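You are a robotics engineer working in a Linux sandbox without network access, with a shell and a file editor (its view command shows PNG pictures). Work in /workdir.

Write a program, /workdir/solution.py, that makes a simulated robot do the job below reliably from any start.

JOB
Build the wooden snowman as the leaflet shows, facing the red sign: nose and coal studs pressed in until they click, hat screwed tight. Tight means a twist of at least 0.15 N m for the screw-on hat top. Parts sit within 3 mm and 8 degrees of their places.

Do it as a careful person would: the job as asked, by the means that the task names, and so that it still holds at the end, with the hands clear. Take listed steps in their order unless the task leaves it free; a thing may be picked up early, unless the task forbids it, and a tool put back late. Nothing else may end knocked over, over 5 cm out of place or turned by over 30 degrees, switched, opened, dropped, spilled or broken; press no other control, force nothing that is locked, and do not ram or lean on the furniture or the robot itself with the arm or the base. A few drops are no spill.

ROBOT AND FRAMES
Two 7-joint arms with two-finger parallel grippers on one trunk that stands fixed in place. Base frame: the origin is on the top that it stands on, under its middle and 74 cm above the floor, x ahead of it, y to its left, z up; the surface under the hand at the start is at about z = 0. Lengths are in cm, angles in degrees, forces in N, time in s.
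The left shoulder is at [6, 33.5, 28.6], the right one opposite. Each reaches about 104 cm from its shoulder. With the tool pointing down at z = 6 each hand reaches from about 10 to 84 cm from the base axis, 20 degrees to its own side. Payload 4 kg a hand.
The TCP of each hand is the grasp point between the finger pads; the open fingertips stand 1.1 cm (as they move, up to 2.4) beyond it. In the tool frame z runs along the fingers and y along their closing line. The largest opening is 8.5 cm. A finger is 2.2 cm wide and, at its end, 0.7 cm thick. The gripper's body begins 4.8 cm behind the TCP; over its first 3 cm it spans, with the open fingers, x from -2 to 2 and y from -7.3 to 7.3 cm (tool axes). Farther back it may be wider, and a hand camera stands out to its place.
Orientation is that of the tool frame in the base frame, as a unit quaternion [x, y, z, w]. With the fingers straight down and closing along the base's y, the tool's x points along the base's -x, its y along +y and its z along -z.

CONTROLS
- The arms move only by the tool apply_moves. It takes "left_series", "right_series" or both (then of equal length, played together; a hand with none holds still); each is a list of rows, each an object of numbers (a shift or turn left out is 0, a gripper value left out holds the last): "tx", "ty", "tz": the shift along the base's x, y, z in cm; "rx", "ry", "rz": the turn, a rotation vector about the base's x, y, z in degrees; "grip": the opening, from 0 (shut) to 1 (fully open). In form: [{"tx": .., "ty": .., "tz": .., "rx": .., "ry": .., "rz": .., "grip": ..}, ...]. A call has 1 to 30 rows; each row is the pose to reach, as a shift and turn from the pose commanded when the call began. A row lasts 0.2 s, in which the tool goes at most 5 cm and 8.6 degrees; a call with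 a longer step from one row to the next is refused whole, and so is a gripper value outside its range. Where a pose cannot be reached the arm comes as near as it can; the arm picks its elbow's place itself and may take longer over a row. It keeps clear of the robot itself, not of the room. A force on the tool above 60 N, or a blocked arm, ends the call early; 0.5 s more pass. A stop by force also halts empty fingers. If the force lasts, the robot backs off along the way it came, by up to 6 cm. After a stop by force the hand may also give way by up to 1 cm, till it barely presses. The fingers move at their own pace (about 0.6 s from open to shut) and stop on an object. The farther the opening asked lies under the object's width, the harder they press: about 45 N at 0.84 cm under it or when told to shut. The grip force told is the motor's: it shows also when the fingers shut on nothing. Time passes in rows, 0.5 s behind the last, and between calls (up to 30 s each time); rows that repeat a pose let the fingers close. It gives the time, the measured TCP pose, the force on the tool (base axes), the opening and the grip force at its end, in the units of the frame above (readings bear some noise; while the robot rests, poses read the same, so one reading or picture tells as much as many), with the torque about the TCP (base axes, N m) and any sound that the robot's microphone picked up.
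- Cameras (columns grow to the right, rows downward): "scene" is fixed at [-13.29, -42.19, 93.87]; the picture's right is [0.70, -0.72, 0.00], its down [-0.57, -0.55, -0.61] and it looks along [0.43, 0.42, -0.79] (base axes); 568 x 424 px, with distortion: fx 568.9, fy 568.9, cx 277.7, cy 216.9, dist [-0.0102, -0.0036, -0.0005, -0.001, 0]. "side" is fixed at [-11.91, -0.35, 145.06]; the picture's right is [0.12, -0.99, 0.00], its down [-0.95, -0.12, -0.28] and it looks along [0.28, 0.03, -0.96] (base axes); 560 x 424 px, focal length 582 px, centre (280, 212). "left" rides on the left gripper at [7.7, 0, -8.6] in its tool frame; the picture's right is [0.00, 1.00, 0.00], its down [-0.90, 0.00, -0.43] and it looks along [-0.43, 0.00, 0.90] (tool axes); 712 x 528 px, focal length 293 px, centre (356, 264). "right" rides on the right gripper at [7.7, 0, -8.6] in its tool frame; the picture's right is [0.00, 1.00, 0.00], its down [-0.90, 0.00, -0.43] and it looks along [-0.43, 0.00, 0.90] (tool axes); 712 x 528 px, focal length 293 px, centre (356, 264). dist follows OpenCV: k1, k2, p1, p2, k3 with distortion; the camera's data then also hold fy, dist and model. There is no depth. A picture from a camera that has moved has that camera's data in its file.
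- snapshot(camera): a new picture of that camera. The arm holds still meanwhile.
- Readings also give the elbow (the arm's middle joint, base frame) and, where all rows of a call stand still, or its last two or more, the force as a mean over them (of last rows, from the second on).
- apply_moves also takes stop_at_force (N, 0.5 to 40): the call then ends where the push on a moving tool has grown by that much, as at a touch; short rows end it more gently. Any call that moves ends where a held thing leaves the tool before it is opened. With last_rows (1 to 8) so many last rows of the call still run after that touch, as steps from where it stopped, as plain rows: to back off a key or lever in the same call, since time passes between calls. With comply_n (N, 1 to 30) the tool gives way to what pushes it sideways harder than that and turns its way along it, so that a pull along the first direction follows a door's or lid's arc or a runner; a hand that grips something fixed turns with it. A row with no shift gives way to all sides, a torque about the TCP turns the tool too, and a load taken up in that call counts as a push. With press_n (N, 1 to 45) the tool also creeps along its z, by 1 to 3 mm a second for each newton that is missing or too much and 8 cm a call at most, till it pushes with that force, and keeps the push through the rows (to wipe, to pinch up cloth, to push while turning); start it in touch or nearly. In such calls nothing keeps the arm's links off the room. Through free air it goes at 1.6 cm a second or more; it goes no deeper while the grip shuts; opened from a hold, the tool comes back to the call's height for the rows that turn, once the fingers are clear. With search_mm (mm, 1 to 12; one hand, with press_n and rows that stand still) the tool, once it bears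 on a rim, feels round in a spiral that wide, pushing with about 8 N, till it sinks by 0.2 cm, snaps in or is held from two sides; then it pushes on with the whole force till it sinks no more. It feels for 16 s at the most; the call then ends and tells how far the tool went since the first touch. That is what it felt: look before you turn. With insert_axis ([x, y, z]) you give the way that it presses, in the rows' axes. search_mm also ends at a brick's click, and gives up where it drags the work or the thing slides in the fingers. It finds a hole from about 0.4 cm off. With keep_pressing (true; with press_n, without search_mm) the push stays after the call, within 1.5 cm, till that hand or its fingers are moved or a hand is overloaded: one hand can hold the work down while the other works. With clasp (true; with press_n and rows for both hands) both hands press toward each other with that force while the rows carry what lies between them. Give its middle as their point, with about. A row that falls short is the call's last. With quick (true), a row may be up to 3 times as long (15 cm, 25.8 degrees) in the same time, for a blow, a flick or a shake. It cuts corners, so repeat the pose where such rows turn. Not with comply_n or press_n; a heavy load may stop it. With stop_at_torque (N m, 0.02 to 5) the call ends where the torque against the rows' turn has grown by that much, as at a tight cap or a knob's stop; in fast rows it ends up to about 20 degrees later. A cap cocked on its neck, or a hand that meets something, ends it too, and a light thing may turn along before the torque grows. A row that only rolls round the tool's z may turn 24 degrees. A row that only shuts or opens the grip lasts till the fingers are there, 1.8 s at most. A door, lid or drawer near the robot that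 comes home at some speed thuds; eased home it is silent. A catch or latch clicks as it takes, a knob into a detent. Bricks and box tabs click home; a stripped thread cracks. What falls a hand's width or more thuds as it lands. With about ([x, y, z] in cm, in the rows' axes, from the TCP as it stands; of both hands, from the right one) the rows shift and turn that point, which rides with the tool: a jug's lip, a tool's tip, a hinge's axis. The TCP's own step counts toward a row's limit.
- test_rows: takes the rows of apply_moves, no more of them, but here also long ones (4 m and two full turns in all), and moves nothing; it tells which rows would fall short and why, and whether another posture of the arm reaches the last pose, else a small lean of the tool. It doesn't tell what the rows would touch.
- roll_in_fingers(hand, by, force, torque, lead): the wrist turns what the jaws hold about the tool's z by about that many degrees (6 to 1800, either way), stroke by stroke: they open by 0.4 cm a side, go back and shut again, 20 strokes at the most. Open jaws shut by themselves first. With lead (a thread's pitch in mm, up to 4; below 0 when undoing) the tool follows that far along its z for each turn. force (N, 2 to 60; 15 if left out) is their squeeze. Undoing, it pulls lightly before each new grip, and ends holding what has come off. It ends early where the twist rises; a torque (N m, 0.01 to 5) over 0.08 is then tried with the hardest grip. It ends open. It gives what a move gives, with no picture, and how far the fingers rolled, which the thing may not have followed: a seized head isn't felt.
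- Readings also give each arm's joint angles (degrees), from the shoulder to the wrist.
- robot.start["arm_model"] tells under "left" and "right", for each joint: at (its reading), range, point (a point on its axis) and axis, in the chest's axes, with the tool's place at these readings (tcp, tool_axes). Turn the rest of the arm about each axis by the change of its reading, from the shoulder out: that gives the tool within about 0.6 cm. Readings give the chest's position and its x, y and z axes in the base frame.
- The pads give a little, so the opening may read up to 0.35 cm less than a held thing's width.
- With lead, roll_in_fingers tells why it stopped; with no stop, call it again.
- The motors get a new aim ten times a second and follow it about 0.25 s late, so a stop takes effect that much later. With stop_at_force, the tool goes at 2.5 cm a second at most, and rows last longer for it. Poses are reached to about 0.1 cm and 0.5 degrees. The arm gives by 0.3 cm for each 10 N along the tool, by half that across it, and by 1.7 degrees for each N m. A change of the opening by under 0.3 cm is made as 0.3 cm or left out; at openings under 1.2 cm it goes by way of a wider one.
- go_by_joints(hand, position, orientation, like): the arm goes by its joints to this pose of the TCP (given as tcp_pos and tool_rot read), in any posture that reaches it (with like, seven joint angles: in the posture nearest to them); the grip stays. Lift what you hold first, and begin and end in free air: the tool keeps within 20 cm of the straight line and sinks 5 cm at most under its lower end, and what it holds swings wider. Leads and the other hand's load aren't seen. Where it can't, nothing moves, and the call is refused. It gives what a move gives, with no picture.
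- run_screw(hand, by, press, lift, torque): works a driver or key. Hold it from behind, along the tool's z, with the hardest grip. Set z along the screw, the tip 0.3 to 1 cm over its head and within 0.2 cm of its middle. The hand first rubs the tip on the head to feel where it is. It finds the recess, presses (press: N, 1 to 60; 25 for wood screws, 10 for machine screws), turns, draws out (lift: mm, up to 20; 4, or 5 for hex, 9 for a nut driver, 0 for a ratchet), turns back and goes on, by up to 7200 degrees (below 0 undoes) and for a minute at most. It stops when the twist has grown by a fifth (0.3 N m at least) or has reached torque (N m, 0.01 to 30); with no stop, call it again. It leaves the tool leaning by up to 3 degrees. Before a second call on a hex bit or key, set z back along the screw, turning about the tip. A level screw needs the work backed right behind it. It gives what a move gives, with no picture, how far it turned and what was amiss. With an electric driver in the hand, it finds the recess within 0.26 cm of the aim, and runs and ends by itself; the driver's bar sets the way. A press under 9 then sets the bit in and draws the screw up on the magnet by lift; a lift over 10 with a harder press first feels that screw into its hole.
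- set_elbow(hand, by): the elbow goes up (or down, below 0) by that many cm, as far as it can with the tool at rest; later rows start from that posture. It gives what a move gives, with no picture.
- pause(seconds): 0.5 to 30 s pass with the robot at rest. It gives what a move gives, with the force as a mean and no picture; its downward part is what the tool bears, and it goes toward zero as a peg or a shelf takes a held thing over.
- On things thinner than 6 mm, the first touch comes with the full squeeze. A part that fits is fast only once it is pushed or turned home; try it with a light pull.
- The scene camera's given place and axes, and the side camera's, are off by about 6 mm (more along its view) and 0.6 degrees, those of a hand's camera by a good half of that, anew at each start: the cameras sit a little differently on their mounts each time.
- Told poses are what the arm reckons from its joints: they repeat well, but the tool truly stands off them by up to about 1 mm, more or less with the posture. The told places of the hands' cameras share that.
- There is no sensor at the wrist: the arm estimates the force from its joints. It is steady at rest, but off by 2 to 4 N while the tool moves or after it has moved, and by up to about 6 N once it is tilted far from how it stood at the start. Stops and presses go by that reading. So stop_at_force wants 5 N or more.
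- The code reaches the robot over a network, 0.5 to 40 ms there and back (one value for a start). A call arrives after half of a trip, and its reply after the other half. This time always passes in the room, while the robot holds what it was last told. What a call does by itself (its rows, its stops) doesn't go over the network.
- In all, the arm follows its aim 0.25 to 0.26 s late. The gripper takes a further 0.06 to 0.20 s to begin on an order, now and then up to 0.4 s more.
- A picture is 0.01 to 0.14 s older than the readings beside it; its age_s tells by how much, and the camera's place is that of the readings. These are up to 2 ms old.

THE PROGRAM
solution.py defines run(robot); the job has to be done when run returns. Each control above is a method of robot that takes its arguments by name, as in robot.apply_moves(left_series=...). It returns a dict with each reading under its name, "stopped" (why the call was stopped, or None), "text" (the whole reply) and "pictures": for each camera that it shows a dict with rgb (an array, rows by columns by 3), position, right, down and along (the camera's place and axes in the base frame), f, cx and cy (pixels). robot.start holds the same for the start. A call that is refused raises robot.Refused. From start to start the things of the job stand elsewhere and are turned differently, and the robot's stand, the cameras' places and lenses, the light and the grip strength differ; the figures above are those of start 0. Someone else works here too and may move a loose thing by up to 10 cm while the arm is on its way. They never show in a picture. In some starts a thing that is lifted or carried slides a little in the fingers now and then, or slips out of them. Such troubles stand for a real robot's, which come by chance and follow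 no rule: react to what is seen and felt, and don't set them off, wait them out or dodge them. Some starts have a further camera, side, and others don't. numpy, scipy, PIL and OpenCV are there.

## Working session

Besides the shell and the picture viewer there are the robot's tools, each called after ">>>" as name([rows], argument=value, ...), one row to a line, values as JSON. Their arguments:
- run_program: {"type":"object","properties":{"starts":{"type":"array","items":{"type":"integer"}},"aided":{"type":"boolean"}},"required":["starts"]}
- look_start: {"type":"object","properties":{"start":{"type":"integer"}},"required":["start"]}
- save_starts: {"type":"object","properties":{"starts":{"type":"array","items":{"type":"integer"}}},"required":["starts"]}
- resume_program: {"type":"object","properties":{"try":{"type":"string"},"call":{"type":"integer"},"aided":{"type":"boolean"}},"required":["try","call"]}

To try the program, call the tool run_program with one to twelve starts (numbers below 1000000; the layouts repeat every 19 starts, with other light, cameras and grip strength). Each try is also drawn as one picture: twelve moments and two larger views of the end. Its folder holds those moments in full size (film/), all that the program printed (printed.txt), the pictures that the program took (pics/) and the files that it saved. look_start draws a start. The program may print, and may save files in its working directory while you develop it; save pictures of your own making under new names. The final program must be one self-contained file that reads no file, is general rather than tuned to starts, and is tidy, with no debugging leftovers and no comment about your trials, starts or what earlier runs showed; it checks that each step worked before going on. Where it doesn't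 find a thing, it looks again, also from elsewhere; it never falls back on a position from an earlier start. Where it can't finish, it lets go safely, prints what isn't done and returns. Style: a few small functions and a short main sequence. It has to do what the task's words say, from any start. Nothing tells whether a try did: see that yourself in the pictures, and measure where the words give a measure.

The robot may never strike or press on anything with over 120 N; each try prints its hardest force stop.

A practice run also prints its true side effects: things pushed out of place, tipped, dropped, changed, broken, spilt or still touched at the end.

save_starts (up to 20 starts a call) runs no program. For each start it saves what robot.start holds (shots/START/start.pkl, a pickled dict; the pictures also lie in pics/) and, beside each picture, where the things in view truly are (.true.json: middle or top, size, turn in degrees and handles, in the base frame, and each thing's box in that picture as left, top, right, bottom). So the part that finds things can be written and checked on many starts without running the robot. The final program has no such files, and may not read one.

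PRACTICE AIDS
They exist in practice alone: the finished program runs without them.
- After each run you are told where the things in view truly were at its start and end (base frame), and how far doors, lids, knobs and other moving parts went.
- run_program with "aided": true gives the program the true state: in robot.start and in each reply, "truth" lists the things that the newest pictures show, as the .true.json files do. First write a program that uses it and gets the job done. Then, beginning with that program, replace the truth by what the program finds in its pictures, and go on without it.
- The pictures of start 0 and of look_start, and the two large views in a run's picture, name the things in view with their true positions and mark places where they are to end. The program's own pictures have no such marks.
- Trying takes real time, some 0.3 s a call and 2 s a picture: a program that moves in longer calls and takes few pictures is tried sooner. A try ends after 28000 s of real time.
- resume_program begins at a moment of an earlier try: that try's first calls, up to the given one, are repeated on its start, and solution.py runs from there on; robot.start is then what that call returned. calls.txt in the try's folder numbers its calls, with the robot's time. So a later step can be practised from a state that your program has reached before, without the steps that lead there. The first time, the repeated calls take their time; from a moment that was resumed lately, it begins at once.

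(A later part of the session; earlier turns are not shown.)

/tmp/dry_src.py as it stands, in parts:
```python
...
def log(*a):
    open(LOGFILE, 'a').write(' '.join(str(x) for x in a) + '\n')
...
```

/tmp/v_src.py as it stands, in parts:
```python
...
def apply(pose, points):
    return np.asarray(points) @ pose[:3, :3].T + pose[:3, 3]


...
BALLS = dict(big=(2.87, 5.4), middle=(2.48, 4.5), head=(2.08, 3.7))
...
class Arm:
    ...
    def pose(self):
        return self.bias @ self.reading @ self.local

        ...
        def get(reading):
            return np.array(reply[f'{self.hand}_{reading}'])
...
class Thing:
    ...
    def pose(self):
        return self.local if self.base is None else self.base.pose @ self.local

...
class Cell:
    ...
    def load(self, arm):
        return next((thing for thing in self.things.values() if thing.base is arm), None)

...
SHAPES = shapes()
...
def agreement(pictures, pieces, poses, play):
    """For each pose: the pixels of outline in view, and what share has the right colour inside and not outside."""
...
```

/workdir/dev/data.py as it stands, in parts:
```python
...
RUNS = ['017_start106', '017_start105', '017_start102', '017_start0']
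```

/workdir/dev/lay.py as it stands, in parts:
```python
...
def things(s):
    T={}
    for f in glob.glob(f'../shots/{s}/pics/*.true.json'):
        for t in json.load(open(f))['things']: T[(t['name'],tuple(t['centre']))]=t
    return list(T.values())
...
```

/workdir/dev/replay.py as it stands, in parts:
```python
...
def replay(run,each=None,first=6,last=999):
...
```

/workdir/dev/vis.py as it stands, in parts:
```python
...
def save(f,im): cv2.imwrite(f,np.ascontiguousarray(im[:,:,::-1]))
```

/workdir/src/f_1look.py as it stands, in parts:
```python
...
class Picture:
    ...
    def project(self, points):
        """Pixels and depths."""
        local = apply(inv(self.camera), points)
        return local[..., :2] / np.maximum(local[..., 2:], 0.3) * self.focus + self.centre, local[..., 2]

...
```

```bash
cd /workdir; cat dev/replay.py dev/t.py dev/tfind.py dev/data.py dev/show.py dev/mont.py dev/vis.py; ls runs | tail -30; ls shots | head -50
```

```text
import sys, time; sys.path.insert(0,'/workdir/dev')
from data import *; import vis
src=''.join(open(f).read()+'\n' for f in sorted(glob.glob('/workdir/src/[a-f]_*.py')))
open('/tmp/v_src.py','w').write(src); exec(compile(src,'/tmp/v_src.py','exec'))
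exec(open('/workdir/dev/log.py').read().split('LOGFILE')[0])
log=print
MIDDLE = dict(stud=1, nose=1.8, twig=3.05, broom=4.4, tree=3.55, hat=1.2, brim=.55, scarf=.45, big=2.7, middle=2.25, head=1.85, stand=9.3, board=.9)
class Tape:
    def __init__(s,run): s.L=looks(run); s.i=0; s.start=s.reply(s.L[0])
    def reply(s,l):
        r={}; h=l['hand']; o='left' if h=='right' else 'right'
        for hand,T,q,w in((h,l['tool'],l['joints'],l['width']),(o,forward(o,l['other'][0])[0],*l['other'])):
            r.update({hand+'_tcp_pos':T[:3,3],hand+'_tool_rot':Rotation.from_matrix(T[:3,:3]).as_quat(),hand+'_joint angles':q,hand+'_gripper_width':w})
        r['pictures']={h:dict(l['pic'],rgb=rgb(l))}; return r
    def snapshot(s,camera): return s.reply(s.L[s.i])
def overlay(cell,pic,zoom=2,box=None):
    im=cv2.resize((pic.image*pic.lens.table).clip(0,255).astype(np.uint8),None,fx=zoom,fy=zoom,interpolation=cv2.INTER_CUBIC)
    pic.draw(cell); patches,shown=pic.patches,pic.shown
    for k,p in enumerate(patches[1:],1):
        if p.thing is None: continue
        P,px,out=pic.rim(k)
        for q in px: cv2.circle(im,tuple((((q+.5)*zoom-.5)*16).round().astype(int).tolist()),12,(255,0,255),-1,cv2.LINE_AA,4)
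    if box: im=im[box[1]*zoom:box[3]*zoom,box[0]*zoom:box[2]*zoom]
    return im
PAL=dict(table=(90,140,100),white=(255,255,255),black=(0,0,0),red=(255,0,0),orange=(255,128,0),wood=(220,180,120),brown=(110,60,20),straw=(255,255,0),fir=(0,255,0))
def classes(pic,zoom=2,box=None):
    im=sum(pic.like[k][...,None]*np.array(PAL[k]) for k in PAL)/(.01+sum(pic.like[k] for k in PAL))[...,None]
    im=cv2.resize(im.clip(0,255).astype(np.uint8),None,fx=zoom,fy=zoom,interpolation=cv2.INTER_NEAREST)
    if box: im=im[box[1]*zoom:box[3]*zoom,box[0]*zoom:box[2]*zoom]
    return im
def set_thing(cell,n,base,local): cell.eyes.put(n,base,local)
def replay(run,each=None,first=6,last=999):
    tape=Tape(run); cell=Cell(tape); e=cell.eyes; arms={a.hand:a for a in cell.arms}; prev={}
    for i,l in enumerate(tape.L[:last]):
        tape.i=i; B=l['before'] or tape.L[first]['before']; arm=arms[l['hand']]
        for a in cell.arms: a.read(tape.reply(l))
        pic=Picture(cell,arm,e.lenses[arm])
        for n in list(cell.things):
            if n not in B: del cell.things[n]; prev.pop(n)
        for n in sorted(B,key=lambda n:['stand',*SEATS,'board','leaflet'].index(n)):
            b,pose=B[n]
            if n not in prev or prev[n][0]!=b or b is None and norm(prev[n][1][:3,3]-pose[:3,3])>1:
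                base=arms.get(b) or cell.things.get(b)
                if b in arms: local=inv(l['tool'])@pose
                elif b: local=inv(B[b][1])@pose
                else: local=pose
                set_thing(cell,n,base,local)
            elif b in('stand','big','middle','head') and n in FASTENED and norm((inv(B[b][1])@pose)[:3,3]-(inv(pB[b][1])@prev[n][1])[:3,3])>.1: set_thing(cell,n,cell.things[b],inv(B[b][1])@pose)
            prev[n]=(b,pose)
        pB=B
        if 'stand' in cell.things and any(b=='stand' or b in arms for b,_ in B.values()):
            st=cell.things['stand']; e.loosen(st,st.pose,(.15,.15,0,0,0,2))
            if abs(heading((inv(st.pose)@B['stand'][1])[:,0]))>10: set_thing(cell,'stand',None,B['stand'][1])
            for n in BALLS:
                if n in B and B[n][0]=='stand': e.loosen(cell.things[n],cell.things[n].pose,(0,0,0,0,0,2))
        for a in cell.arms:
            if cell.load(a): e.unsettle(cell.load(a))
        t0=time.time(); e.pictures.append(pic); e.pictures=e.pictures[-3:]; e.refine(pic)
        err={}
        for n,T,tr in true_poses(l['truth']):
            for m,t in cell.things.items():
                if kind(m)==n and n in MIDDLE and m in e.matches:
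                    d=apply(t.pose,MIDDLE[n]*Z)-tr['centre']
                    if norm(d)<2: err[m]=(d,(heading(t.pose[:,0])-heading(T[:,0])+180)%360-180)
        if each: each(i,l,cell,pic,err)
    return cell
def report(i,l,cell,pic,err):
    e=cell.eyes; m=inv(MOUNT)@pic.lens.local; s=e.slot(pic.lens)
    print(i,l['hand'][0],m[:3,3],rotation_vector(m),np.sqrt(np.diag(e.doubt)[s])[[0,2,3]],'arm',pic.arm.local[:3,3],*[f"{n}{'*'*(cell.things[n].base in cell.arms)}{d}"+(f'{y:.0f}' if n in('stand',*BALLS) else '') for n,(d,y) in err.items() if norm(d)>.13 or cell.things[n].base in cell.arms])
if __name__=='__main__':
    show=list(map(int,sys.argv[2:])); ims=[]
    def each(i,l,cell,pic,err):
        report(i,l,cell,pic,err)
        if i in show: ims.append(overlay(cell,pic,2,(106,0,606,440)))
    t=time.time(); replay(sys.argv[1],each,last=max(show)+1 if show else 999); print(time.time()-t)
    if ims: vis.save('/workdir/dev/m.png',np.vstack([np.hstack(ims[i:i+2]) for i in range(0,len(ims),2)]))
import replay as R
from replay import *
R.log=lambda *a: print(*a,end=' ') if 'locate' not in a[0] else 0
ims=[]
for run in [RUNS[int(k)] for k in sys.argv[2:]]:
    tape=Tape(run); cell=Cell(tape); e=cell.eyes; arms={a.hand:a for a in cell.arms}
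    def pic(i):
        tape.i=i; l=tape.L[i]
        for a in cell.arms: a.read(tape.reply(l))
        arm=arms[l['hand']]; return Picture(cell,arm,e.lenses[arm])
    e.pictures=[pic(i) for i in range(6)]; e.find(6)
    for p in e.pictures: p.draw(cell)
    C=clutter(e.pictures); im=np.full((560,330,3),255,np.uint8); f=lambda p:(int(p[0]*3+40),int(280-p[1]*3))
    for x in range(0,91,10): cv2.line(im,f((x,-90)),f((x,90)),(200,200,200))
    for y in range(-80,81,20): cv2.line(im,f((0,y)),f((90,y)),(200,200,200))
    for t in cell.things.values():
        for s in t.body(): cv2.circle(im,f(s),int(s[3]*3),(0,0,255))
    for s in C: cv2.circle(im,f(s),3,(255,0,0),-1)
    ims.append(im)
    for n in BALLS:
        T=[T for l in tape.L[:6] for m,T,tr in true_poses(l['truth']) if m==n][0]; t=time.time()
        print(run,n,e.orient(cell.things[n],6),'err %.0f tilt %.0f'%(angle(T[:3,0],cell.things[n].pose[:3,0]),angle(Z,cell.things[n].pose[:3,2])),'%.1fs'%(time.time()-t))
vis.save(sys.argv[1],np.hstack(ims))
from replay import *
for run in sys.argv[1:] or RUNS:
    tape=Tape(run); cell=Cell(tape); e=cell.eyes; arms={a.hand:a for a in cell.arms}; truth={}
    for i,l in enumerate(tape.L[:6]):
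        tape.i=i
        for a in cell.arms: a.read(tape.reply(l))
        arm=arms[l['hand']]; e.pictures.append(Picture(cell,arm,e.lenses[arm]))
        for n,T,tr in true_poses(l['truth']): truth[n,tuple(tr['centre'])]=T
    t=time.time(); e.find(6); print(run,time.time()-t)
    for m,t in cell.things.items():
        c=apply(t.pose,MIDDLE.get(kind(m),0)*Z+(m=='leaflet')*np.array([0,9.65,13.3]))
        d,T=min([(c-p,T) for (n,p),T in truth.items() if n==kind(m)],key=lambda a:norm(a[0]))
        if norm(d)>.2 or angle(T[:3,2],t.pose[:3,2])>4: print('  ',m,d,'ax%.0f'%angle(T[:3,2],t.pose[:3,2]),'yaw%.0f'%angle(T[:3,0],t.pose[:3,0]) if m not in SEATS else '',end='')
    print()
if len(sys.argv)==2: vis.save('m.png',np.vstack([np.hstack([overlay(cell,e.pictures[i],2,(50,40,560,400)),classes(e.pictures[i],2,(50,40,560,400))]) for i in (2,5)]))
import glob, pickle, json, numpy as np, cv2
def looks(run):
    d = glob.glob(f'/workdir/runs/{run}')[0]
    P = [f for f in sorted(glob.glob(d + '/pics/*_[lr]*.png'), key=lambda f: int(f.split('/')[-1].split('_')[0])) if '/000_' not in f]
    L = [pickle.load(open(f, 'rb')) for f in sorted(glob.glob(d + '/look_*.pkl'))]
    assert len(P) == len(L), (len(P), len(L))
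    for f, l in zip(P, L):
        l['file'] = f
        assert np.allclose(json.load(open(f[:-4] + '.json'))['position'], l['pic']['position'])
    return L
def rgb(l): return cv2.imread(l['file'])[:, :, ::-1].copy()
RUNS = ['017_start106', '017_start105', '017_start102', '017_start0']
from replay import *
show=list(map(int,sys.argv[3:])); ims=[]
def each(i,l,cell,pic,err):
    if any(t.base in cell.arms for t in cell.things.values()) and i>6:
        for n,t in cell.things.items():
            if t.base in cell.arms and n in err and n in SEATS and SEATS[n].base in err: print(i,n,err[n][0]-err[SEATS[n].base][0],'st',err.get('stand',[0])[0],end=' | ')
    if i in show: b=(206,90,506,390); ims.append(np.vstack([overlay(cell,pic,2,b)[:,40:-40],classes(pic,1,(96,90,616,390))]))
replay(sys.argv[1],each,last=max(show)+1); print()
vis.save(sys.argv[2],np.hstack(ims))
import cv2,numpy as np,sys,os
out=sys.argv[1]; cols=int(sys.argv[2]); sc=float(sys.argv[3]); ims=[]
for f in sys.argv[4:]:
    im=cv2.imread(f)
    if not ims: H,W=im.shape[:2]
    im=cv2.resize(im,(int(W*sc),int(H*sc)),interpolation=cv2.INTER_AREA if sc<1 else cv2.INTER_CUBIC)
    cv2.putText(im,os.path.basename(f)[:-4],(5,18),0,.6,(0,255,255),2); ims.append(im)
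while len(ims)%cols: ims.append(ims[0]*0)
cv2.imwrite(out,np.vstack([np.hstack(ims[i:i+cols]) for i in range(0,len(ims),cols)]))
import cv2,numpy as np,json
def load(f):
    f=f[:-4] if f.endswith('.png') else f
    c=json.load(open(f+'.json')); c={k:(np.array(v) if isinstance(v,list) else v) for k,v in c.items()}
    c['rgb']=cv2.imread(f+'.png')[:,:,::-1].copy(); return c
def proj(c,P):
    d=np.asarray(P)-c['position']; z=d@c['along']
    return np.stack([c['cx']+c['f']*(d@c['right'])/z,c['cy']+c['f']*(d@c['down'])/z],-1)
def rect(c,o,u,v,ur,vr,s=30,grid=1,gamma=1):
    U,V=np.meshgrid(np.arange(ur[0]*s,ur[1]*s)/s,np.arange(vr[1]*s,vr[0]*s,-1)/s)
    P=np.array(o)+U[...,None]*np.array(u)+V[...,None]*np.array(v)
    m=proj(c,P).astype(np.float32)-.5
    im=cv2.remap(c['rgb'],m[...,0],m[...,1],cv2.INTER_CUBIC)
    im=(255*(im/255.)**gamma).astype(np.uint8); g=im.copy()
    if grid:
        for a in np.arange(np.ceil(ur[0]),ur[1],grid):
            x=int(round((a-ur[0])*s)); cv2.line(g,(x,0),(x,g.shape[0]),(255,255,0) if a%5==0 else (0,255,255),1)
            if a%1==0: cv2.putText(im,'%d'%a,(x+1,12),0,.4,(255,0,0),1);cv2.putText(g,'%d'%a,(x+1,12),0,.4,(255,0,0),1)
        for a in np.arange(np.ceil(vr[0]),vr[1],grid):
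            y=int(round((vr[1]-a)*s)); cv2.line(g,(0,y),(g.shape[1],y),(255,255,0) if a%5==0 else (0,255,255),1)
            if a%1==0: cv2.putText(im,'%d'%a,(1,y-1),0,.4,(255,0,0),1);cv2.putText(g,'%d'%a,(1,y-1),0,.4,(255,0,0),1)
        im=cv2.addWeighted(im,.65,g,.35,0)
    return im
def save(f,im): cv2.imwrite(f,np.ascontiguousarray(im[:,:,::-1]))
002_start0
003_start0
004_start0
005_start0
006_start6
007_start2
008_start21
009_start100
009_start101
009_start102
009_start103
009_start104
009_start105
009_start106
009_start107
010_start18
011_start18
012_start18
013_start18
014_start18
015_start18
016_start18
017_start0
017_start102
017_start105
017_start106
0
1
10
11
12
13
14
15
16
17
18
2
3
4
5
6
7
8
9
```

```bash
cd /workdir/dev; export OMP_NUM_THREADS=1; cat > t2.py <<'EOF'
import replay as R
from replay import *
R.log=lambda *a: print(*a,end=' ') if 'locate' not in a[0] else 0
run=RUNS[0]; ims=[]
def each(i,l,cell,pic,err):
    if i>=6 and i<24:
        for n in BALLS:
            t=cell.things[n]; c=apply(t.pose,BALLS[n][1]/2*Z); px,d=pic.project(c)
            if d<27 and abs(px-[356,240]).max()<150:
                x,y=px.astype(int); b=(slice(max(y-60,0),y+60),slice(x-60,x+60))
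                a=(pic.image*pic.lens.table).clip(0,255).astype(np.uint8)[b]; h=np.repeat((pic.like['hole'][b]*255).astype(np.uint8)[...,None],3,2)
                a=cv2.resize(np.vstack([a,h]),(180,360)); cv2.putText(a,f'{i}{n}',(2,14),0,.5,(255,0,0),1); ims.append(a)
                print(i,n,'d%.0f'%d,*['%.0f/%.2f'%tuple(np.ravel(agreement([pic],[m],t.pose[None],.2))) for m in SHAPES[n][1:]])
replay(run,each,last=24)
ims=ims[:16]
while len(ims)%8: ims.append(ims[0]*0)
vis.save('m.png',np.vstack([np.hstack(ims[i:i+8]) for i in range(0,len(ims),8)]))
EOF
python t2.py
```

```text
10 big d20 0/0.00 0/0.00 0/0.00
10 middle d19 0/0.00 0/0.00 0/0.00 0/0.00 0/0.00
11 big d19 0/0.00 0/0.00 0/0.00
11 middle d26 0/0.00 0/0.00 0/0.00 0/0.00 0/0.00
12 big d11 0/0.00 0/0.00 0/0.00
13 big d11 0/0.00 0/0.00 0/0.00
14 big d11 0/0.00 0/0.00 0/0.00
15 big d21 0/0.00 0/0.00 0/0.00
16 middle d20 0/0.00 0/0.00 0/0.00 0/0.00 0/0.00
17 middle d19 0/0.00 0/0.00 0/0.00 0/0.00 0/0.00
18 middle d12 0/0.00 0/0.00 0/0.00 0/0.00 0/0.00
19 middle d12 0/0.00 0/0.00 0/0.00 0/0.00 0/0.00
20 big d13 0/0.00 0/0.00 0/0.00
20 middle d12 0/0.00 0/0.00 0/0.00 0/0.00 0/0.00
21 big d22 0/0.00 0/0.00 0/0.00
21 middle d20 0/0.00 0/0.00 0/0.00 0/0.00 0/0.00
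23 middle d23 0/0.00 0/0.00 0/0.00 0/0.00 0/0.00
```

View /workdir/dev/m.png

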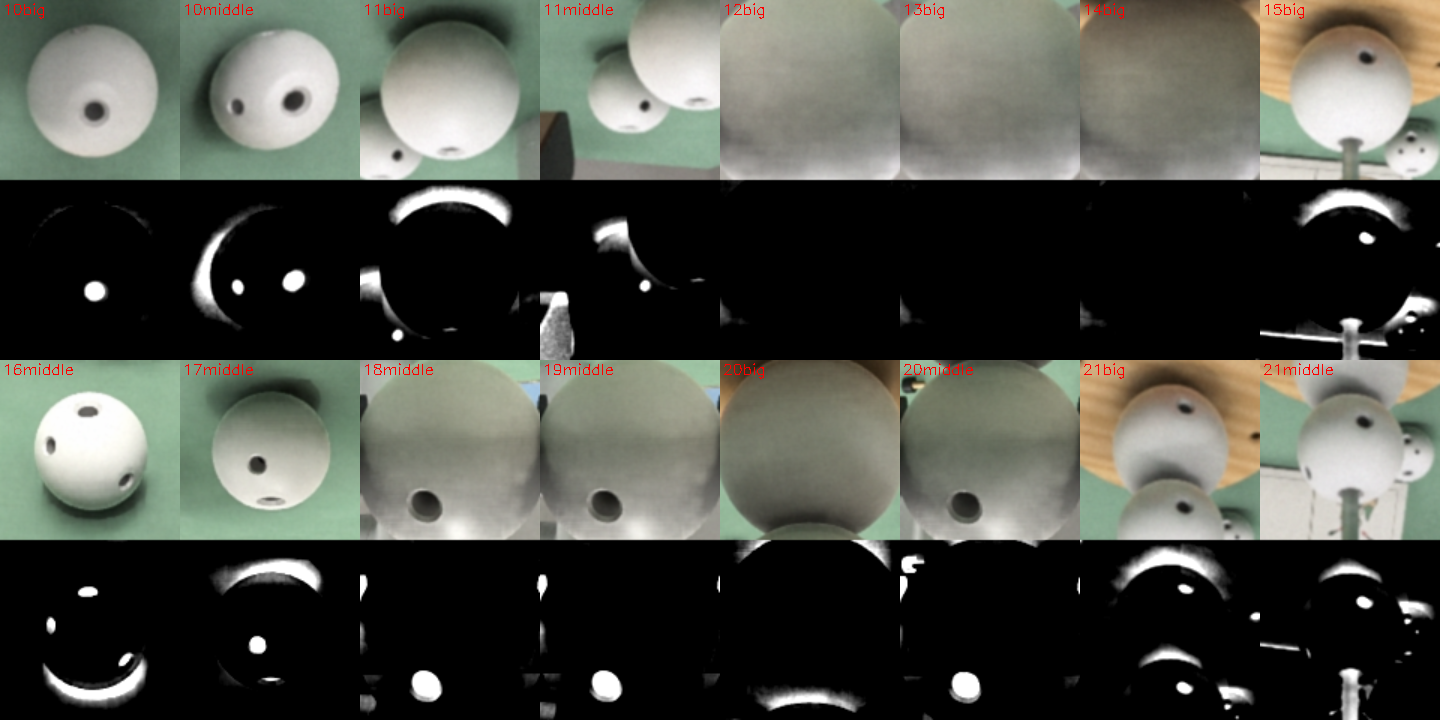

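```bash
cd /workdir/dev; python - <<'EOF'
import glob,json,collections,numpy as np
D=collections.defaultdict(list)
for s in range(19):
    T={}
    for f in glob.glob(f'/workdir/shots/{s}/pics/*.true.json'):
        for t in json.load(open(f))['things']: T[(t['name'],tuple(t['centre']))]=t
    for t in T.values(): D[t['name']].append(t['centre']+[t['yaw']]+list(t.get('size',[0,0,0])))
np.set_printoptions(precision=1,suppress=True)
for n,v in D.items():
    v=np.array(v); print(n,len(v),v.min(0),v.max(0))
EOF
ls /workdir/shots/0/pics; python mont.py m.png 5 0.55 $(for i in $(seq 0 18); do echo /workdir/shots/$i/pics/000_scene.png; done)
```

```text
snowman stand 19 [   6.8   -8.4    9.3 -180.    14.2   14.2   18.6] [ 34.7  16.1   9.3 102.   14.2  14.2  18.6]
big snowball 19 [ 13.6   4.3   2.7 -97.    5.7   5.4   5.7] [ 37.6  32.    2.7 -34.    5.7   5.4   5.7]
middle snowball 19 [  14.6   20.1    2.3 -144.     5.     4.5    4.9] [ 40.9  46.1   2.3 -72.    5.    4.5   4.9]
snowman head 19 [  21.8   10.     1.9 -105.     4.2    3.7    4.1] [ 43.8  31.    1.9 -41.    4.2   3.7   4.1]
knitted scarf ring 19 [  11.7   -8.7    0.5 -151.     3.7    3.7    0.9] [ 45.3  44.7   0.5 150.    3.7   3.7   0.9]
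top hat brim 19 [   0.1  -39.9    0.6 -174.     4.5    4.5    1.1] [ 38.6  19.4   0.6 115.    4.5   4.5   1.1]
twig arm 38 [ 29.4 -28.6   3.5 -15.    1.4   1.4   6.1] [44.8  4.5  3.5  8.   1.4  1.4  6.1]
little fir tree 19 [   8.8  -34.5    3.6 -158.     3.1    3.1    7.1] [ 53.1  23.8   3.6 161.    3.1   3.1   7.1]
toy broom 19 [  28.7  -39.6    4.8 -105.     1.6    1.6    8.8] [ 45.1 -11.5   4.8 -82.    1.6   1.6   8.8]
screw-on hat top 19 [   7.5  -29.9    1.2 -165.     2.8    2.8    2.4] [ 57.   12.4   1.2 166.    2.8   2.8   2.4]
carrot nose 19 [   6.5  -33.8    0.6 -146.     1.3    1.3    3.7] [ 49.5  18.9   0.6 150.    1.3   1.3   3.7]
coal stud 38 [  10.9  -44.4    0.7 -170.     1.4    1.4    2. ] [ 46.5  24.5   0.7 161.    1.4   1.4   2. ]
peg board 15 [ 32.1 -31.6   0.9 -99.   21.   10.4   1.8] [ 42.1  -6.7   0.9 -82.   21.   10.4   1.8]
snowman leaflet 18 [ 52.9  -2.9  13.3 -97.   42.   19.3  26.5] [ 61.6  18.8  13.3 -81.   42.   19.3  26.5]
wood paint pot 4 [ 58.5  43.6   3.1 -90.    4.7   4.7   6.2] [ 63.5  64.8   3.1 -65.    4.7   4.7   6.2]
carousel pillar 1 [ 37.5 -91.    7.1 -90.    1.8   1.8  13.2] [ 37.5 -91.    7.1 -90.    1.8   1.8  13.2]
000_left.json
000_left.png
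000_left.true.json
000_right.json
000_right.png
000_right.true.json
000_scene.json
000_scene.png
000_scene.true.json
000_side.json
000_side.png
000_side.true.json
```

View /workdir/dev/m.png

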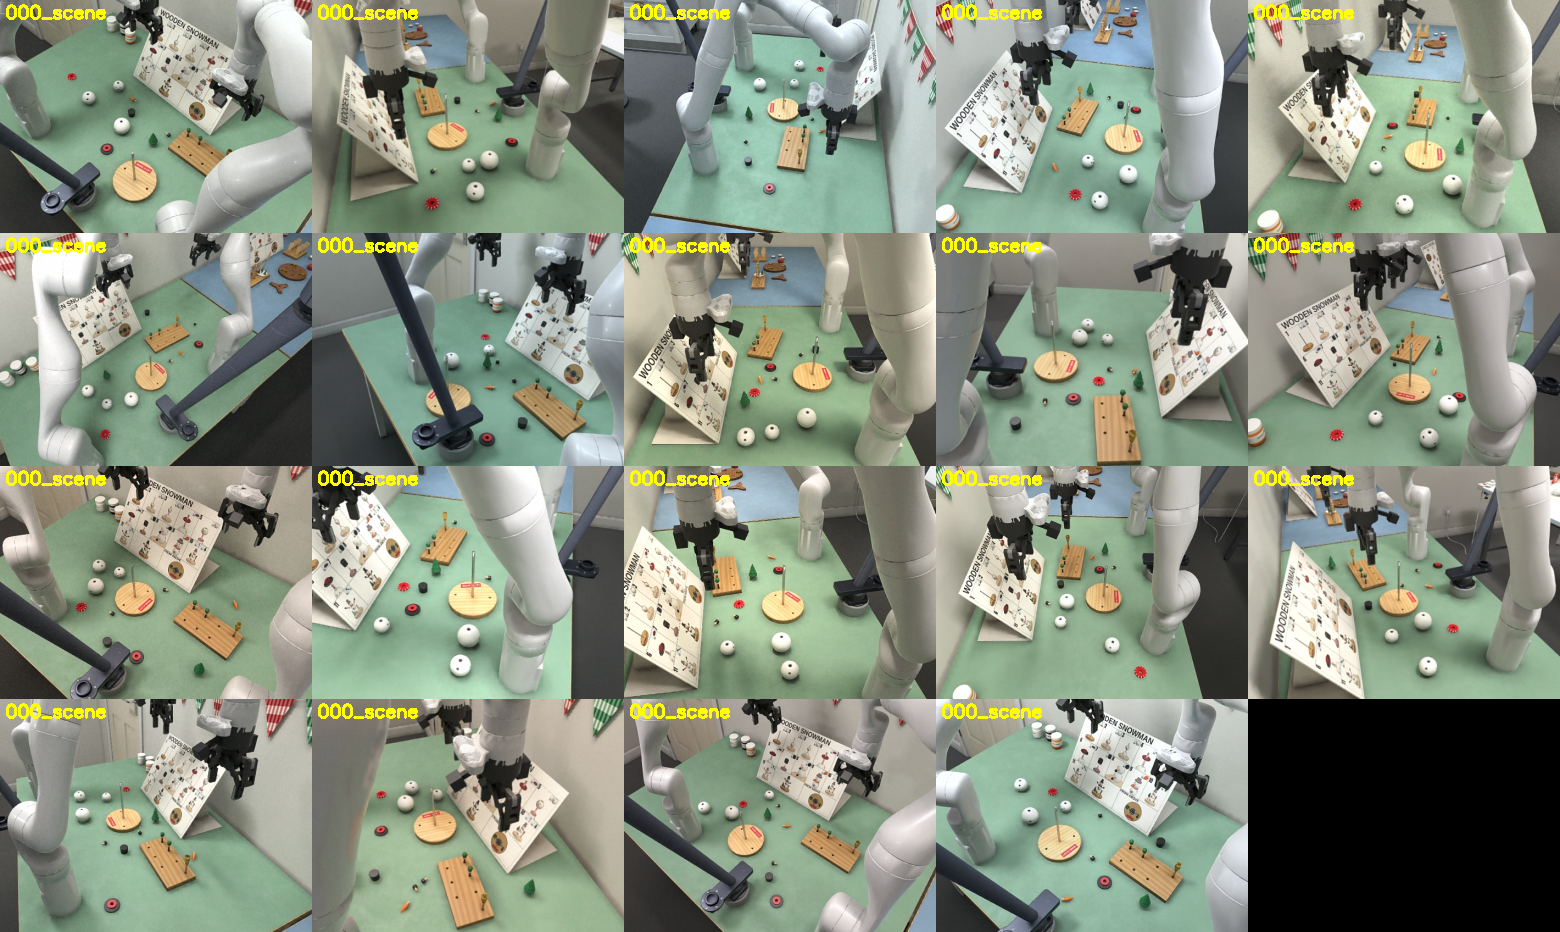

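```bash
cd /workdir/runs/017_start106; ls | grep -v look_ ; grep -n '^>>\|^!!' log.txt | tr '\n' ' '; echo; awk '/>> fetch hat/,/>> fetch stud1/' log.txt | cut -c1-230 | grep -v go_by | head -70
```

```text
calls.txt
film
film.png
log.txt
pics
printed.txt
solution.py
1:>> survey 37:>> set_up stand 38:>> set_aside brim 40:>> take brim 56:>> put_down 70:>> set_up stand 71:>> set_aside stand 73:>> take stand 84:>> put_down 96:>> fetch big 97:>> face big 110:>> take big 122:>> insert big 141:>> face big 149:>> fetch middle 150:>> face middle 162:>> take middle 173:>> insert middle 194:>> face middle 205:>> fetch scarf 207:>> take scarf 220:>> insert scarf 240:>> fetch head 241:>> face head 249:>> take head 267:>> insert head 287:>> face head 293:>> fetch brim 295:>> take brim 306:>> insert brim 334:>> fetch hat 336:>> take hat 347:>> insert hat 367:!! insert the left arm fell short 368:>> recover hat 369:>> screw_tight hat 373:>> hold_stand 400:>> fetch stud1 402:>> take stud1 418:>> insert stud1 445:>> click_in stud1 461:>> face big 474:>> fetch stud2 476:>> take stud2 487:>> insert stud2 516:>> click_in stud2 532:>> face middle 549:>> fetch nose 551:>> take nose 569:>> insert nose 600:>> click_in nose 622:>> face head 638:>> fetch broom 640:>> take broom 652:>> insert broom 674:>> fetch tree 676:>> take tree 694:>> insert tree 729:>> fetch twig1 731:>> take twig1 746:>> insert twig1 773:>> fetch twig2 775:>> take twig2 787:>> insert twig2 
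>> fetch hat
   plan hat [32.8  21.   18.15] ('left', 1.01, 'h', 1.6, 'tilt 0', 'cam', 'low') 1.4s
>> take hat
   way to the hat left 1.01 z [-0.  0. -1.] x [ 1.   -0.01 -0.  ]
[250] 497s apply l [38.53 10.78 10.98] F [0.6 0.2 0.7] Tz 0.06 w 4.23 0.1 [ 34  27   0 113   0  40 -33]    
[251] snap left
[252] 498s apply l [38.48 10.78 10.03] F [ 1.  -1.2  1.6] Tz 0.07 w 4.23 0.0 [ 35  28   0 114   0  38 -34]    
[253] 502s apply l [38.48 10.89  2.97] F [ 0.7 -0.3  1.9] Tz -0.05 w 4.23 0.1 [ 34  37   0 117   0  26 -33] {'stop_at_force': 12}   
[254] 503s apply l [38.47 10.79  2.99] F [ 1.5 -0.1  1.2] Tz -0.01 w 4.23 0.1 [ 34  37   0 116   0  26 -33]    
[255] 504s apply l [38.47 10.8   2.99] F [ 1.5 -0.1  1.3] Tz -0.01 w 2.83 23.7 [ 34  37   0 116   0  26 -33]    
[256] 506s apply l [38.52 10.74  6.49] F [-0.1  0.4 -0.2] Tz -0.07 w 2.83 23.8 [ 34  33   0 115   0  32 -33]    
>> insert hat
   way to the place of the hat left 1.0 z [ 0. -0. -1.] x [ 0.5   0.86 -0.  ]
[262] snap left
     truth hat [32.8, 21.0, 22.1] -23.0 0 model [32.77 20.98 22.03] -23
[263] 515s apply l [32.85 21.   22.73] F [ 0.8 -0.7  0.1] Tz 0.02 w 2.83 24.3 [ 29   4   6 119  -1  57 -82]    
[264] snap left
     truth hat [32.9, 21.1, 21.0] -23.0 0 model [32.87 21.02 20.94] -23
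[265] 516s apply l [32.73 21.01 22.04] F [-0.1  0.9  1.6] Tz -0.08 w 2.83 23.8 [ 29   4   6 120  -1  56 -83]    
[266] 517s apply l [32.78 20.98 21.9 ] F [-0.2  0.   1.4] Tz -0.05 w 2.83 23.8 [ 29   4   6 120  -1  56 -82]    
[267] 518s apply l [32.75 20.95 21.12] F [ 0.  -1.4  2.1] Tz -0.02 w 2.83 23.2 [ 29   5   6 121  -1  54 -83] {'stop_at_force': 8}   
[268] snap left
     truth hat [32.8, 21.0, 19.3] -23.0 0 model [32.77 20.97 19.33] -22
[269] 553s roll_ l [32.53 21.   20.9 ] F [ 1.3 -0.6  0. ] Tz 0.1 w 4.21 0.1 [ 11   6 -14 121   1  54  95] {'by': 540}  {'fingers rolled': 540.0, 'strokes': 4} 
[270] 554s apply l [32.53 21.   20.9 ] F [ 1.4 -0.7  0.2] Tz 0.1 w 3.61 0.0 [ 11   6 -14 121   1  54  95]    
[271] 561s apply l [32.72 20.95 23.62] F [ 1.  -0.8  0.6] Tz 0.04 w 3.61 0.0 [ -16   76 -132  117   55  117  175]   {'left hand out of reach, approached as far as the arm can': 'row 28 (row 28: joint 6, 7 at its end (1 is at the s
!! insert the left arm fell short
>> recover hat
>> screw_tight hat
   way to the hat left 0.94 z [-0. -0. -1.] x [ 0.99  0.14 -0.  ]
[273] 574s apply l [32.81 21.02 26.17] F [-0.8 -0.7  0.6] Tz -0.03 w 4.21 0.1 [-46  10 -78 113  11  65 -44]    
>> hold_stand
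   way to hold the stand right 0.69 z [-0.37  0.64 -0.67] x [-0.33  0.58  0.74]
[274] 576s apply r [ 10.   -62.03  38.02] F [ 1.1  0.9 -0.1] Tz 0.17 w 0.0 18.7 [-82  -3   0  96   0  87  -7]    
[279] 588s apply r [36.46 14.63  4.66] F [ 1.  -0.3  0.4] Tz 0.21 w 0.0 19.1 [ 30  55  -5  95 -65  50 140] {'stop_at_force': 8}   
[280] 590s apply r [36.42 14.62  4.26] F [-2.2 -8.9 19. ] Tz 0.22 w 0.0 14.2 [ 30  56  -5  94 -65  50 141] {'press_n': 20}   
[281] snap left
     truth hat [32.5, 21.0, 19.1] 156.0 0 model [32.8  21.   19.35] -22
     truth brim [32.6, 21.0, 16.8] -10.0 0 model [32.8  21.   16.85] -8
     truth scarf [32.6, 21.0, 12.1] 5.0 0 model [32.8  21.   12.15] 7
     truth head [32.6, 21.0, 14.4] -94.0 90 model [32.8  21.   14.45] 179
     truth middle [32.6, 21.0, 9.4] -93.0 90 model [32.8  21.    9.45] -180
     truth big [32.6, 20.9, 4.5] -93.0 90 model [32.8 21.   4.5] 179
     truth stand [32.5, 21.0, 9.3] -93.0 0 model [32.8 21.   9.3] -180
[282] 596s apply l [32.48 20.99 20.83] F [ 1.3 -0.6  1.9] Tz 0.06 w 4.21 0.0 [ -33   54 -108  120   51   86   62] {'stop_at_force': 10}   
[283] 657s roll_ l [32.58 21.01 20.68] F [ 0.2 -0.2 -0.7] Tz 0.02 w 4.21 0.1 [ -28   64 -115  120   54   96  173] {'by': 900}  {'fingers rolled': 840.0, 'strokes': 6} 
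[284] 734s roll_ l [32.64 21.07 20.38] F [ 0.6 -0.5 -0.2] Tz -0.02 w 4.21 0.1 [-38  20 -76 120  22  56  62] {'by': 900} the twist at the wrist rose to the torque asked for {'fingers rolled': 784.0, 'strokes': 7} 
[285] 739s apply l [32.78 21.01 26.18] F [ 0.4 -1.1 -0.1] Tz -0.07 w 4.21 0.1 [-26   4 -51 113   3  64 -35]    
[286] 740s apply r [37.95 12.2   6.19] F [ 1.7 -1.4  0.2] Tz 0.24 w 0.0 18.7 [ 28  53  -4  95 -62  52 139]    
[287] snap left
     truth scarf [32.6, 21.1, 12.1] 4.0 0 model [32.5  21.   12.15] 4
     truth head [32.7, 21.0, 14.4] -94.0 90 model [32.5  21.   14.45] 173
     truth middle [32.6, 21.1, 9.4] -93.0 90 model [32.5  21.    9.45] 174
     truth big [32.6, 21.0, 4.5] -94.0 90 model [32.5 21.   4.5] 174
>> fetch stud1
```

```bash
cd /workdir/runs/017_start106; awk '/>> insert tree/,/>> fetch twig1/' log.txt | cut -c1-200 | grep -v go_by | head -30; awk '/>> insert stud1/,/>> fetch stud2/' log.txt | cut -c1-200 | grep -v go_by | head -50; python - <<'EOF'
import pickle,glob
for r in ('017_start106','017_start105','017_start102','017_start0'):
    out=[]
    for f in sorted(glob.glob(f'/workdir/runs/{r}/look_*.pkl')):
        l=pickle.load(open(f,'rb')); T={t['name']:t for t in l['truth']}
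        if all(k in T for k in ('snowman stand','big snowball','middle snowball','snowman head','screw-on hat top')) and T['screw-on hat top']['foot_top_z'][0]>16:
            s=T['snowman stand']['yaw']; o=(T['screw-on hat top']['foot_top_z'][0],s,[round(T[k]['yaw']-s) for k in ('big snowball','middle snowball','snowman head')])
            if not out or o!=out[-1]: out.append(o)
    print(r,out)
EOF
```

```text
>> insert tree
   way to the place of the tree left 0.73 z [-0.06 -0.34 -0.94] x [ 0.16  0.93 -0.34]
[518] snap left
     truth broom [30.6, 16.2, 4.9] -100.0 0 model [30.73 16.16  4.8 ] -100
     truth tree [33.1, 26.2, 7.5] -9.0 1 model [33.17 26.11  7.5 ] -10
[519] 1141s apply l [33.22 26.71  7.  ] F [ 0.1 -0.5  1. ] Tz 0.05 w 3.13 23.3 [ -8  28   0 134 -38  31 -37]    
[520] snap left
     truth broom [30.6, 16.2, 4.9] -100.0 0 model [30.73 16.16  4.8 ] -100
     truth tree [33.1, 26.2, 6.7] -9.0 1 model [33.1  26.06  6.66] -10
[521] 1142s apply l [33.35 26.55  5.96] F [0.2 0.3 0.9] Tz 0.03 w 3.13 24.0 [ -9  30  -1 134 -40  29 -35]    
[522] 1142s apply l [33.33 26.56  5.97] F [ 0.  -0.8  1.9] Tz 0.04 w 3.13 23.9 [ -9  29  -2 134 -41  28 -34]    
[523] 1144s apply l [33.3  26.64  5.53] F [ 0.5 -0.3  2. ] Tz -0.03 w 3.13 24.1 [-10  30  -2 135 -41  28 -33] {'stop_at_force': 8} stopped in row 1 (left hand): the force on the tool changed   
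[524] 1147s apply l [33.34 26.66  4.48] F [ 1.4 -0.3  2.7] Tz -0.06 w 3.13 23.8 [-11  32  -4 135 -43  26 -32] {'press_n': 8, 'search_mm': 3} stopped in row 3 (left hand): it sank and bears again, or i
[525] snap left
     truth broom [30.6, 16.1, 4.9] -101.0 0 model [30.73 16.16  4.8 ] -100
     truth tree [33.2, 26.1, 4.2] -9.0 1 model [33.22 26.15  4.18] -9
     truth scarf [32.5, 21.0, 12.1] 5.0 0 model [32.4  21.1  12.15] 5
     truth head [32.5, 21.0, 14.4] -93.0 90 model [32.4  21.1  14.45] 177
     truth middle [32.5, 21.0, 9.4] -93.0 90 model [32.4  21.1   9.45] 178
     truth big [32.5, 21.0, 4.5] -93.0 90 model [32.4 21.1  4.5] 177
[526] 1148s apply l [33.33 26.66  4.47] F [0.4 0.  1.8] Tz -0.07 w 3.96 0.1 [-11  32  -4 135 -43  26 -32]    
[527] 1150s apply l [33.22 26.74  7.87] F [-0.2 -0.2  1.2] Tz -0.05 w 3.96 0.1 [ -8  26   1 134 -37  33 -38]    
[528] snap left
     truth broom [30.6, 16.1, 4.9] -101.0 0 model [30.73 16.06  4.8 ] -100
     truth tree [33.2, 26.1, 4.2] -9.0 0 model [33.17 25.98  3.95] -9
>> fetch twig1
>> insert stud1
   way to the place of the stud right 0.62 z [ 0.05  0.79 -0.61] x [-1.    0.07  0.01]
[313] snap right
     truth stud1 [26.6, 21.3, 4.4] -94.0 90 model [26.55 21.37  4.45] 86
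[314] 791s apply r [26.19 19.99  5.65] F [ 1.3 -1.   1.3] Tz 0.27 w 1.36 23.8 [  71   51   19  127 -143   58 -108]    
[315] snap right
     truth stud1 [27.6, 21.3, 4.5] -94.0 90 model [27.57 21.4   4.5 ] 86
[316] 792s apply r [26.99 19.9   5.69] F [ 1.6 -0.9  0.8] Tz 0.43 w 1.36 23.7 [  69   51   19  127 -141   57 -108]    
[317] 793s apply r [27.11 19.91  5.68] F [ 1.6 -0.5  1. ] Tz 0.35 w 1.36 23.9 [  70   51   19  127 -142   57 -108]    
[318] 794s apply r [27.95 19.8   5.68] F [1.8 1.9 1.5] Tz 0.37 w 1.36 24.3 [  68   51   19  126 -140   57 -108] {'stop_at_force': 8}   
[319] snap right
     truth stud1 [29.3, 21.2, 4.5] -94.0 90 model [29.33 21.21  4.53] 86
[320] 795s apply r [28.01 19.73  5.6 ] F [ 1.9 -0.2  0.8] Tz 0.28 w 2.16 0.0 [  68   51   19  126 -140   57 -108]    
[321] 796s apply r [25.14 20.    5.7 ] F [2.1 0.1 0.6] Tz 0.42 w 2.16 0.1 [  72   51   18  128 -145   58 -106]    
[322] snap right
     truth stud1 [29.3, 21.2, 4.4] -106.0 102 model [29.46 21.22  4.5 ] 86
>> click_in stud1
   way to press the stud in right 0.93 z [ 0.06  0.91 -0.41] x [0.03 0.41 0.91]
[328] 808s apply r [31.52 14.83  7.2 ] F [ 2.3 -1.2  1. ] Tz 0.42 w 8.51 0.1 [  15   66  -33  130 -144   52 -146]    
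[329] snap right
     truth stud1 [29.3, 21.2, 4.4] -106.0 102 model [29.46 21.22  4.5 ] 86
[330] 811s apply r [31.9  20.32  4.89] F [ 3.  -0.3  1.6] Tz 0.57 w 8.51 0.2 [  22   69  -34  122 -149   51 -146] {'stop_at_force': 10}   
[331] 812s apply r [31.89 20.31  4.91] F [ 2.1 -0.6  2.2] Tz 0.56 w 7.2 6.7 [  22   69  -34  122 -149   51 -146]    
[332] 818s apply r [31.97 20.3   4.95] F [ 0.5 -2.5  3.9] Tz 0.55 w 7.08 12.6 [  21   69  -34  122 -149   51 -147]    
[333] 824s apply r [32.11 20.27  4.95] F [ 3.5 -1.2  3.8] Tz 0.38 w 6.67 23.8 [  21   69  -34  122 -149   51 -147]   {'heard': 'snap'} 
[334] 825s apply r [32.11 20.26  4.95] F [1.4 0.8 1. ] Tz 0.45 w 8.51 0.1 [  21   69  -34  122 -149   51 -147]    
[335] 827s apply r [31.4  14.93  7.23] F [ 1.1 -0.1  0. ] Tz 0.23 w 8.51 0.1 [  15   66  -33  130 -146   53 -145]    
>> face big
   way to look there right 0.8 z [ 0.68  0.18 -0.71] x [-0.68 -0.18 -0.71]
[343] snap right
     truth scarf [32.7, 21.1, 12.1] 5.0 0 model [32.6  21.   12.15] 4
     truth head [32.7, 21.1, 14.4] -94.0 90 model [32.6  21.   14.45] 176
     truth middle [32.7, 21.1, 9.4] -93.0 90 model [32.6  21.    9.45] 177
>> fetch stud2
017_start106 [(20.8, -90.0, [-1, 0, -1]), (19.8, -90.0, [-1, 0, -1]), (18.1, -90.0, [-1, 0, -1]), (17.9, -93.0, [0, 0, -1]), (17.4, -93.0, [-1, 0, -1]), (17.4, -92.0, [-1, -1, -2]), (17.4, -92.0, [-1, 0, -1]), (17.4, -92.0, [0, 0, -1]), (17.4, -92.0, [-1, 0, -1]), (17.4, -92.0, [-1, -1, -1])]
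017_start105 [(20.8, -90.0, [0, 0, 1]), (19.8, -90.0, [0, 0, 1]), (18.1, -90.0, [0, 0, 1]), (17.9, -94.0, [0, 0, 1]), (17.9, -94.0, [4, 3, 4]), (17.9, -94.0, [-1, -1, -1]), (17.4, -94.0, [-1, -2, -1]), (17.4, -94.0, [-1, -1, -1]), (17.4, -94.0, [-1, -2, -1]), (17.4, -95.0, [-1, -1, -1]), (17.4, -94.0, [-1, -2, -1])]
017_start102 [(20.8, -91.0, [1, -1, 0]), (19.8, -91.0, [1, -1, 0]), (18.1, -91.0, [1, -1, 0]), (18.0, -157.0, [1, -1, 0]), (18.0, -157.0, [65, 65, 65]), (18.0, -157.0, [0, 0, 0]), (17.4, -157.0, [0, 0, 0])]
017_start0 [(20.8, -90.0, [0, 0, -1]), (19.9, -90.0, [0, 0, -1]), (18.1, -90.0, [0, 0, -1]), (18.0, -131.0, [1, 0, -1]), (18.0, -131.0, [40, 39, 39]), (18.0, -131.0, [-1, -41, -41]), (18.0, -131.0, [0, 1, 0]), (17.4, -131.0, [0, 0, -1]), (17.4, -131.0, [0, 1, -1]), (17.4, -131.0, [0, 1, 0])]
```

```bash
cd /workdir/runs; python - <<'EOF'
import re,glob,numpy as np
for f in sorted(glob.glob('01[0-7]*/log.txt'))+sorted(glob.glob('00[7-9]*/log.txt')):
    cur=None; out=[]
    for l in open(f):
        if l.startswith('>>'): cur=l.split()[1:]
        m=re.match(r'\s+truth (\w+) \[(.*?)\] (\S+) (\S+) model \[(.*?)\]',l)
        if m and cur and cur[0]=='insert' and cur[1]==m[1]:
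            d=np.array(eval(m[2]))-np.array(m[5].split(),float)
            if np.linalg.norm(d)>.25: out.append((m[1],d.round(2).tolist(),m[4]))
    print(f,out[:12])
EOF
grep -h '^!!' 0*/log.txt | sort | uniq -c | sort -rn | head -30
```

```text
010_start18/log.txt []
011_start18/log.txt []
012_start18/log.txt []
013_start18/log.txt []
014_start18/log.txt []
015_start18/log.txt []
016_start18/log.txt []
017_start0/log.txt [('hat', [-0.5, -0.2, -0.15], '0')]
017_start102/log.txt [('hat', [0.3, -0.1, -0.15], '0'), ('stud1', [1.13, 2.6, -2.1], '65')]
017_start105/log.txt [('brim', [-0.02, 0.09, -0.36], '2'), ('hat', [0.1, 0.2, -0.25], '0'), ('nose', [0.13, 0.32, -0.02], '89'), ('tree', [-0.29, -0.19, -0.1], '40'), ('tree', [0.05, 0.25, 0.15], '45')]
017_start106/log.txt [('tree', [0.03, 0.12, 0.25], '0')]
007_start2/log.txt []
008_start21/log.txt []
009_start100/log.txt []
009_start101/log.txt []
009_start102/log.txt []
009_start103/log.txt []
009_start104/log.txt []
009_start105/log.txt []
009_start106/log.txt []
009_start107/log.txt []
      5 !! click_in there is no free way for the left arm
      4 !! set_aside the stud cannot be gripped
      4 !! fetch the stud cannot be gripped
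      1 !! take the part slipped out of the fingers
      1 !! take the fingers missed the head
      1 !! straighten there is no free way for the right arm
      1 !! straighten the right arm was stopped: stopped (right hand): the arm was blocked (hand on something outside); the commanded pose is now the measured one
      1 !! set_up the part slipped out of the fingers
      1 !! set_aside the part slipped out of the fingers
      1 !! insert the part slipped out of the fingers
      1 !! insert the left arm fell short
      1 !! insert moved ['stud1']
      1 !! fetch the fingers missed the head
      1 !! face there is no free way for the right arm
      1 !! click_in the stud did not click
```

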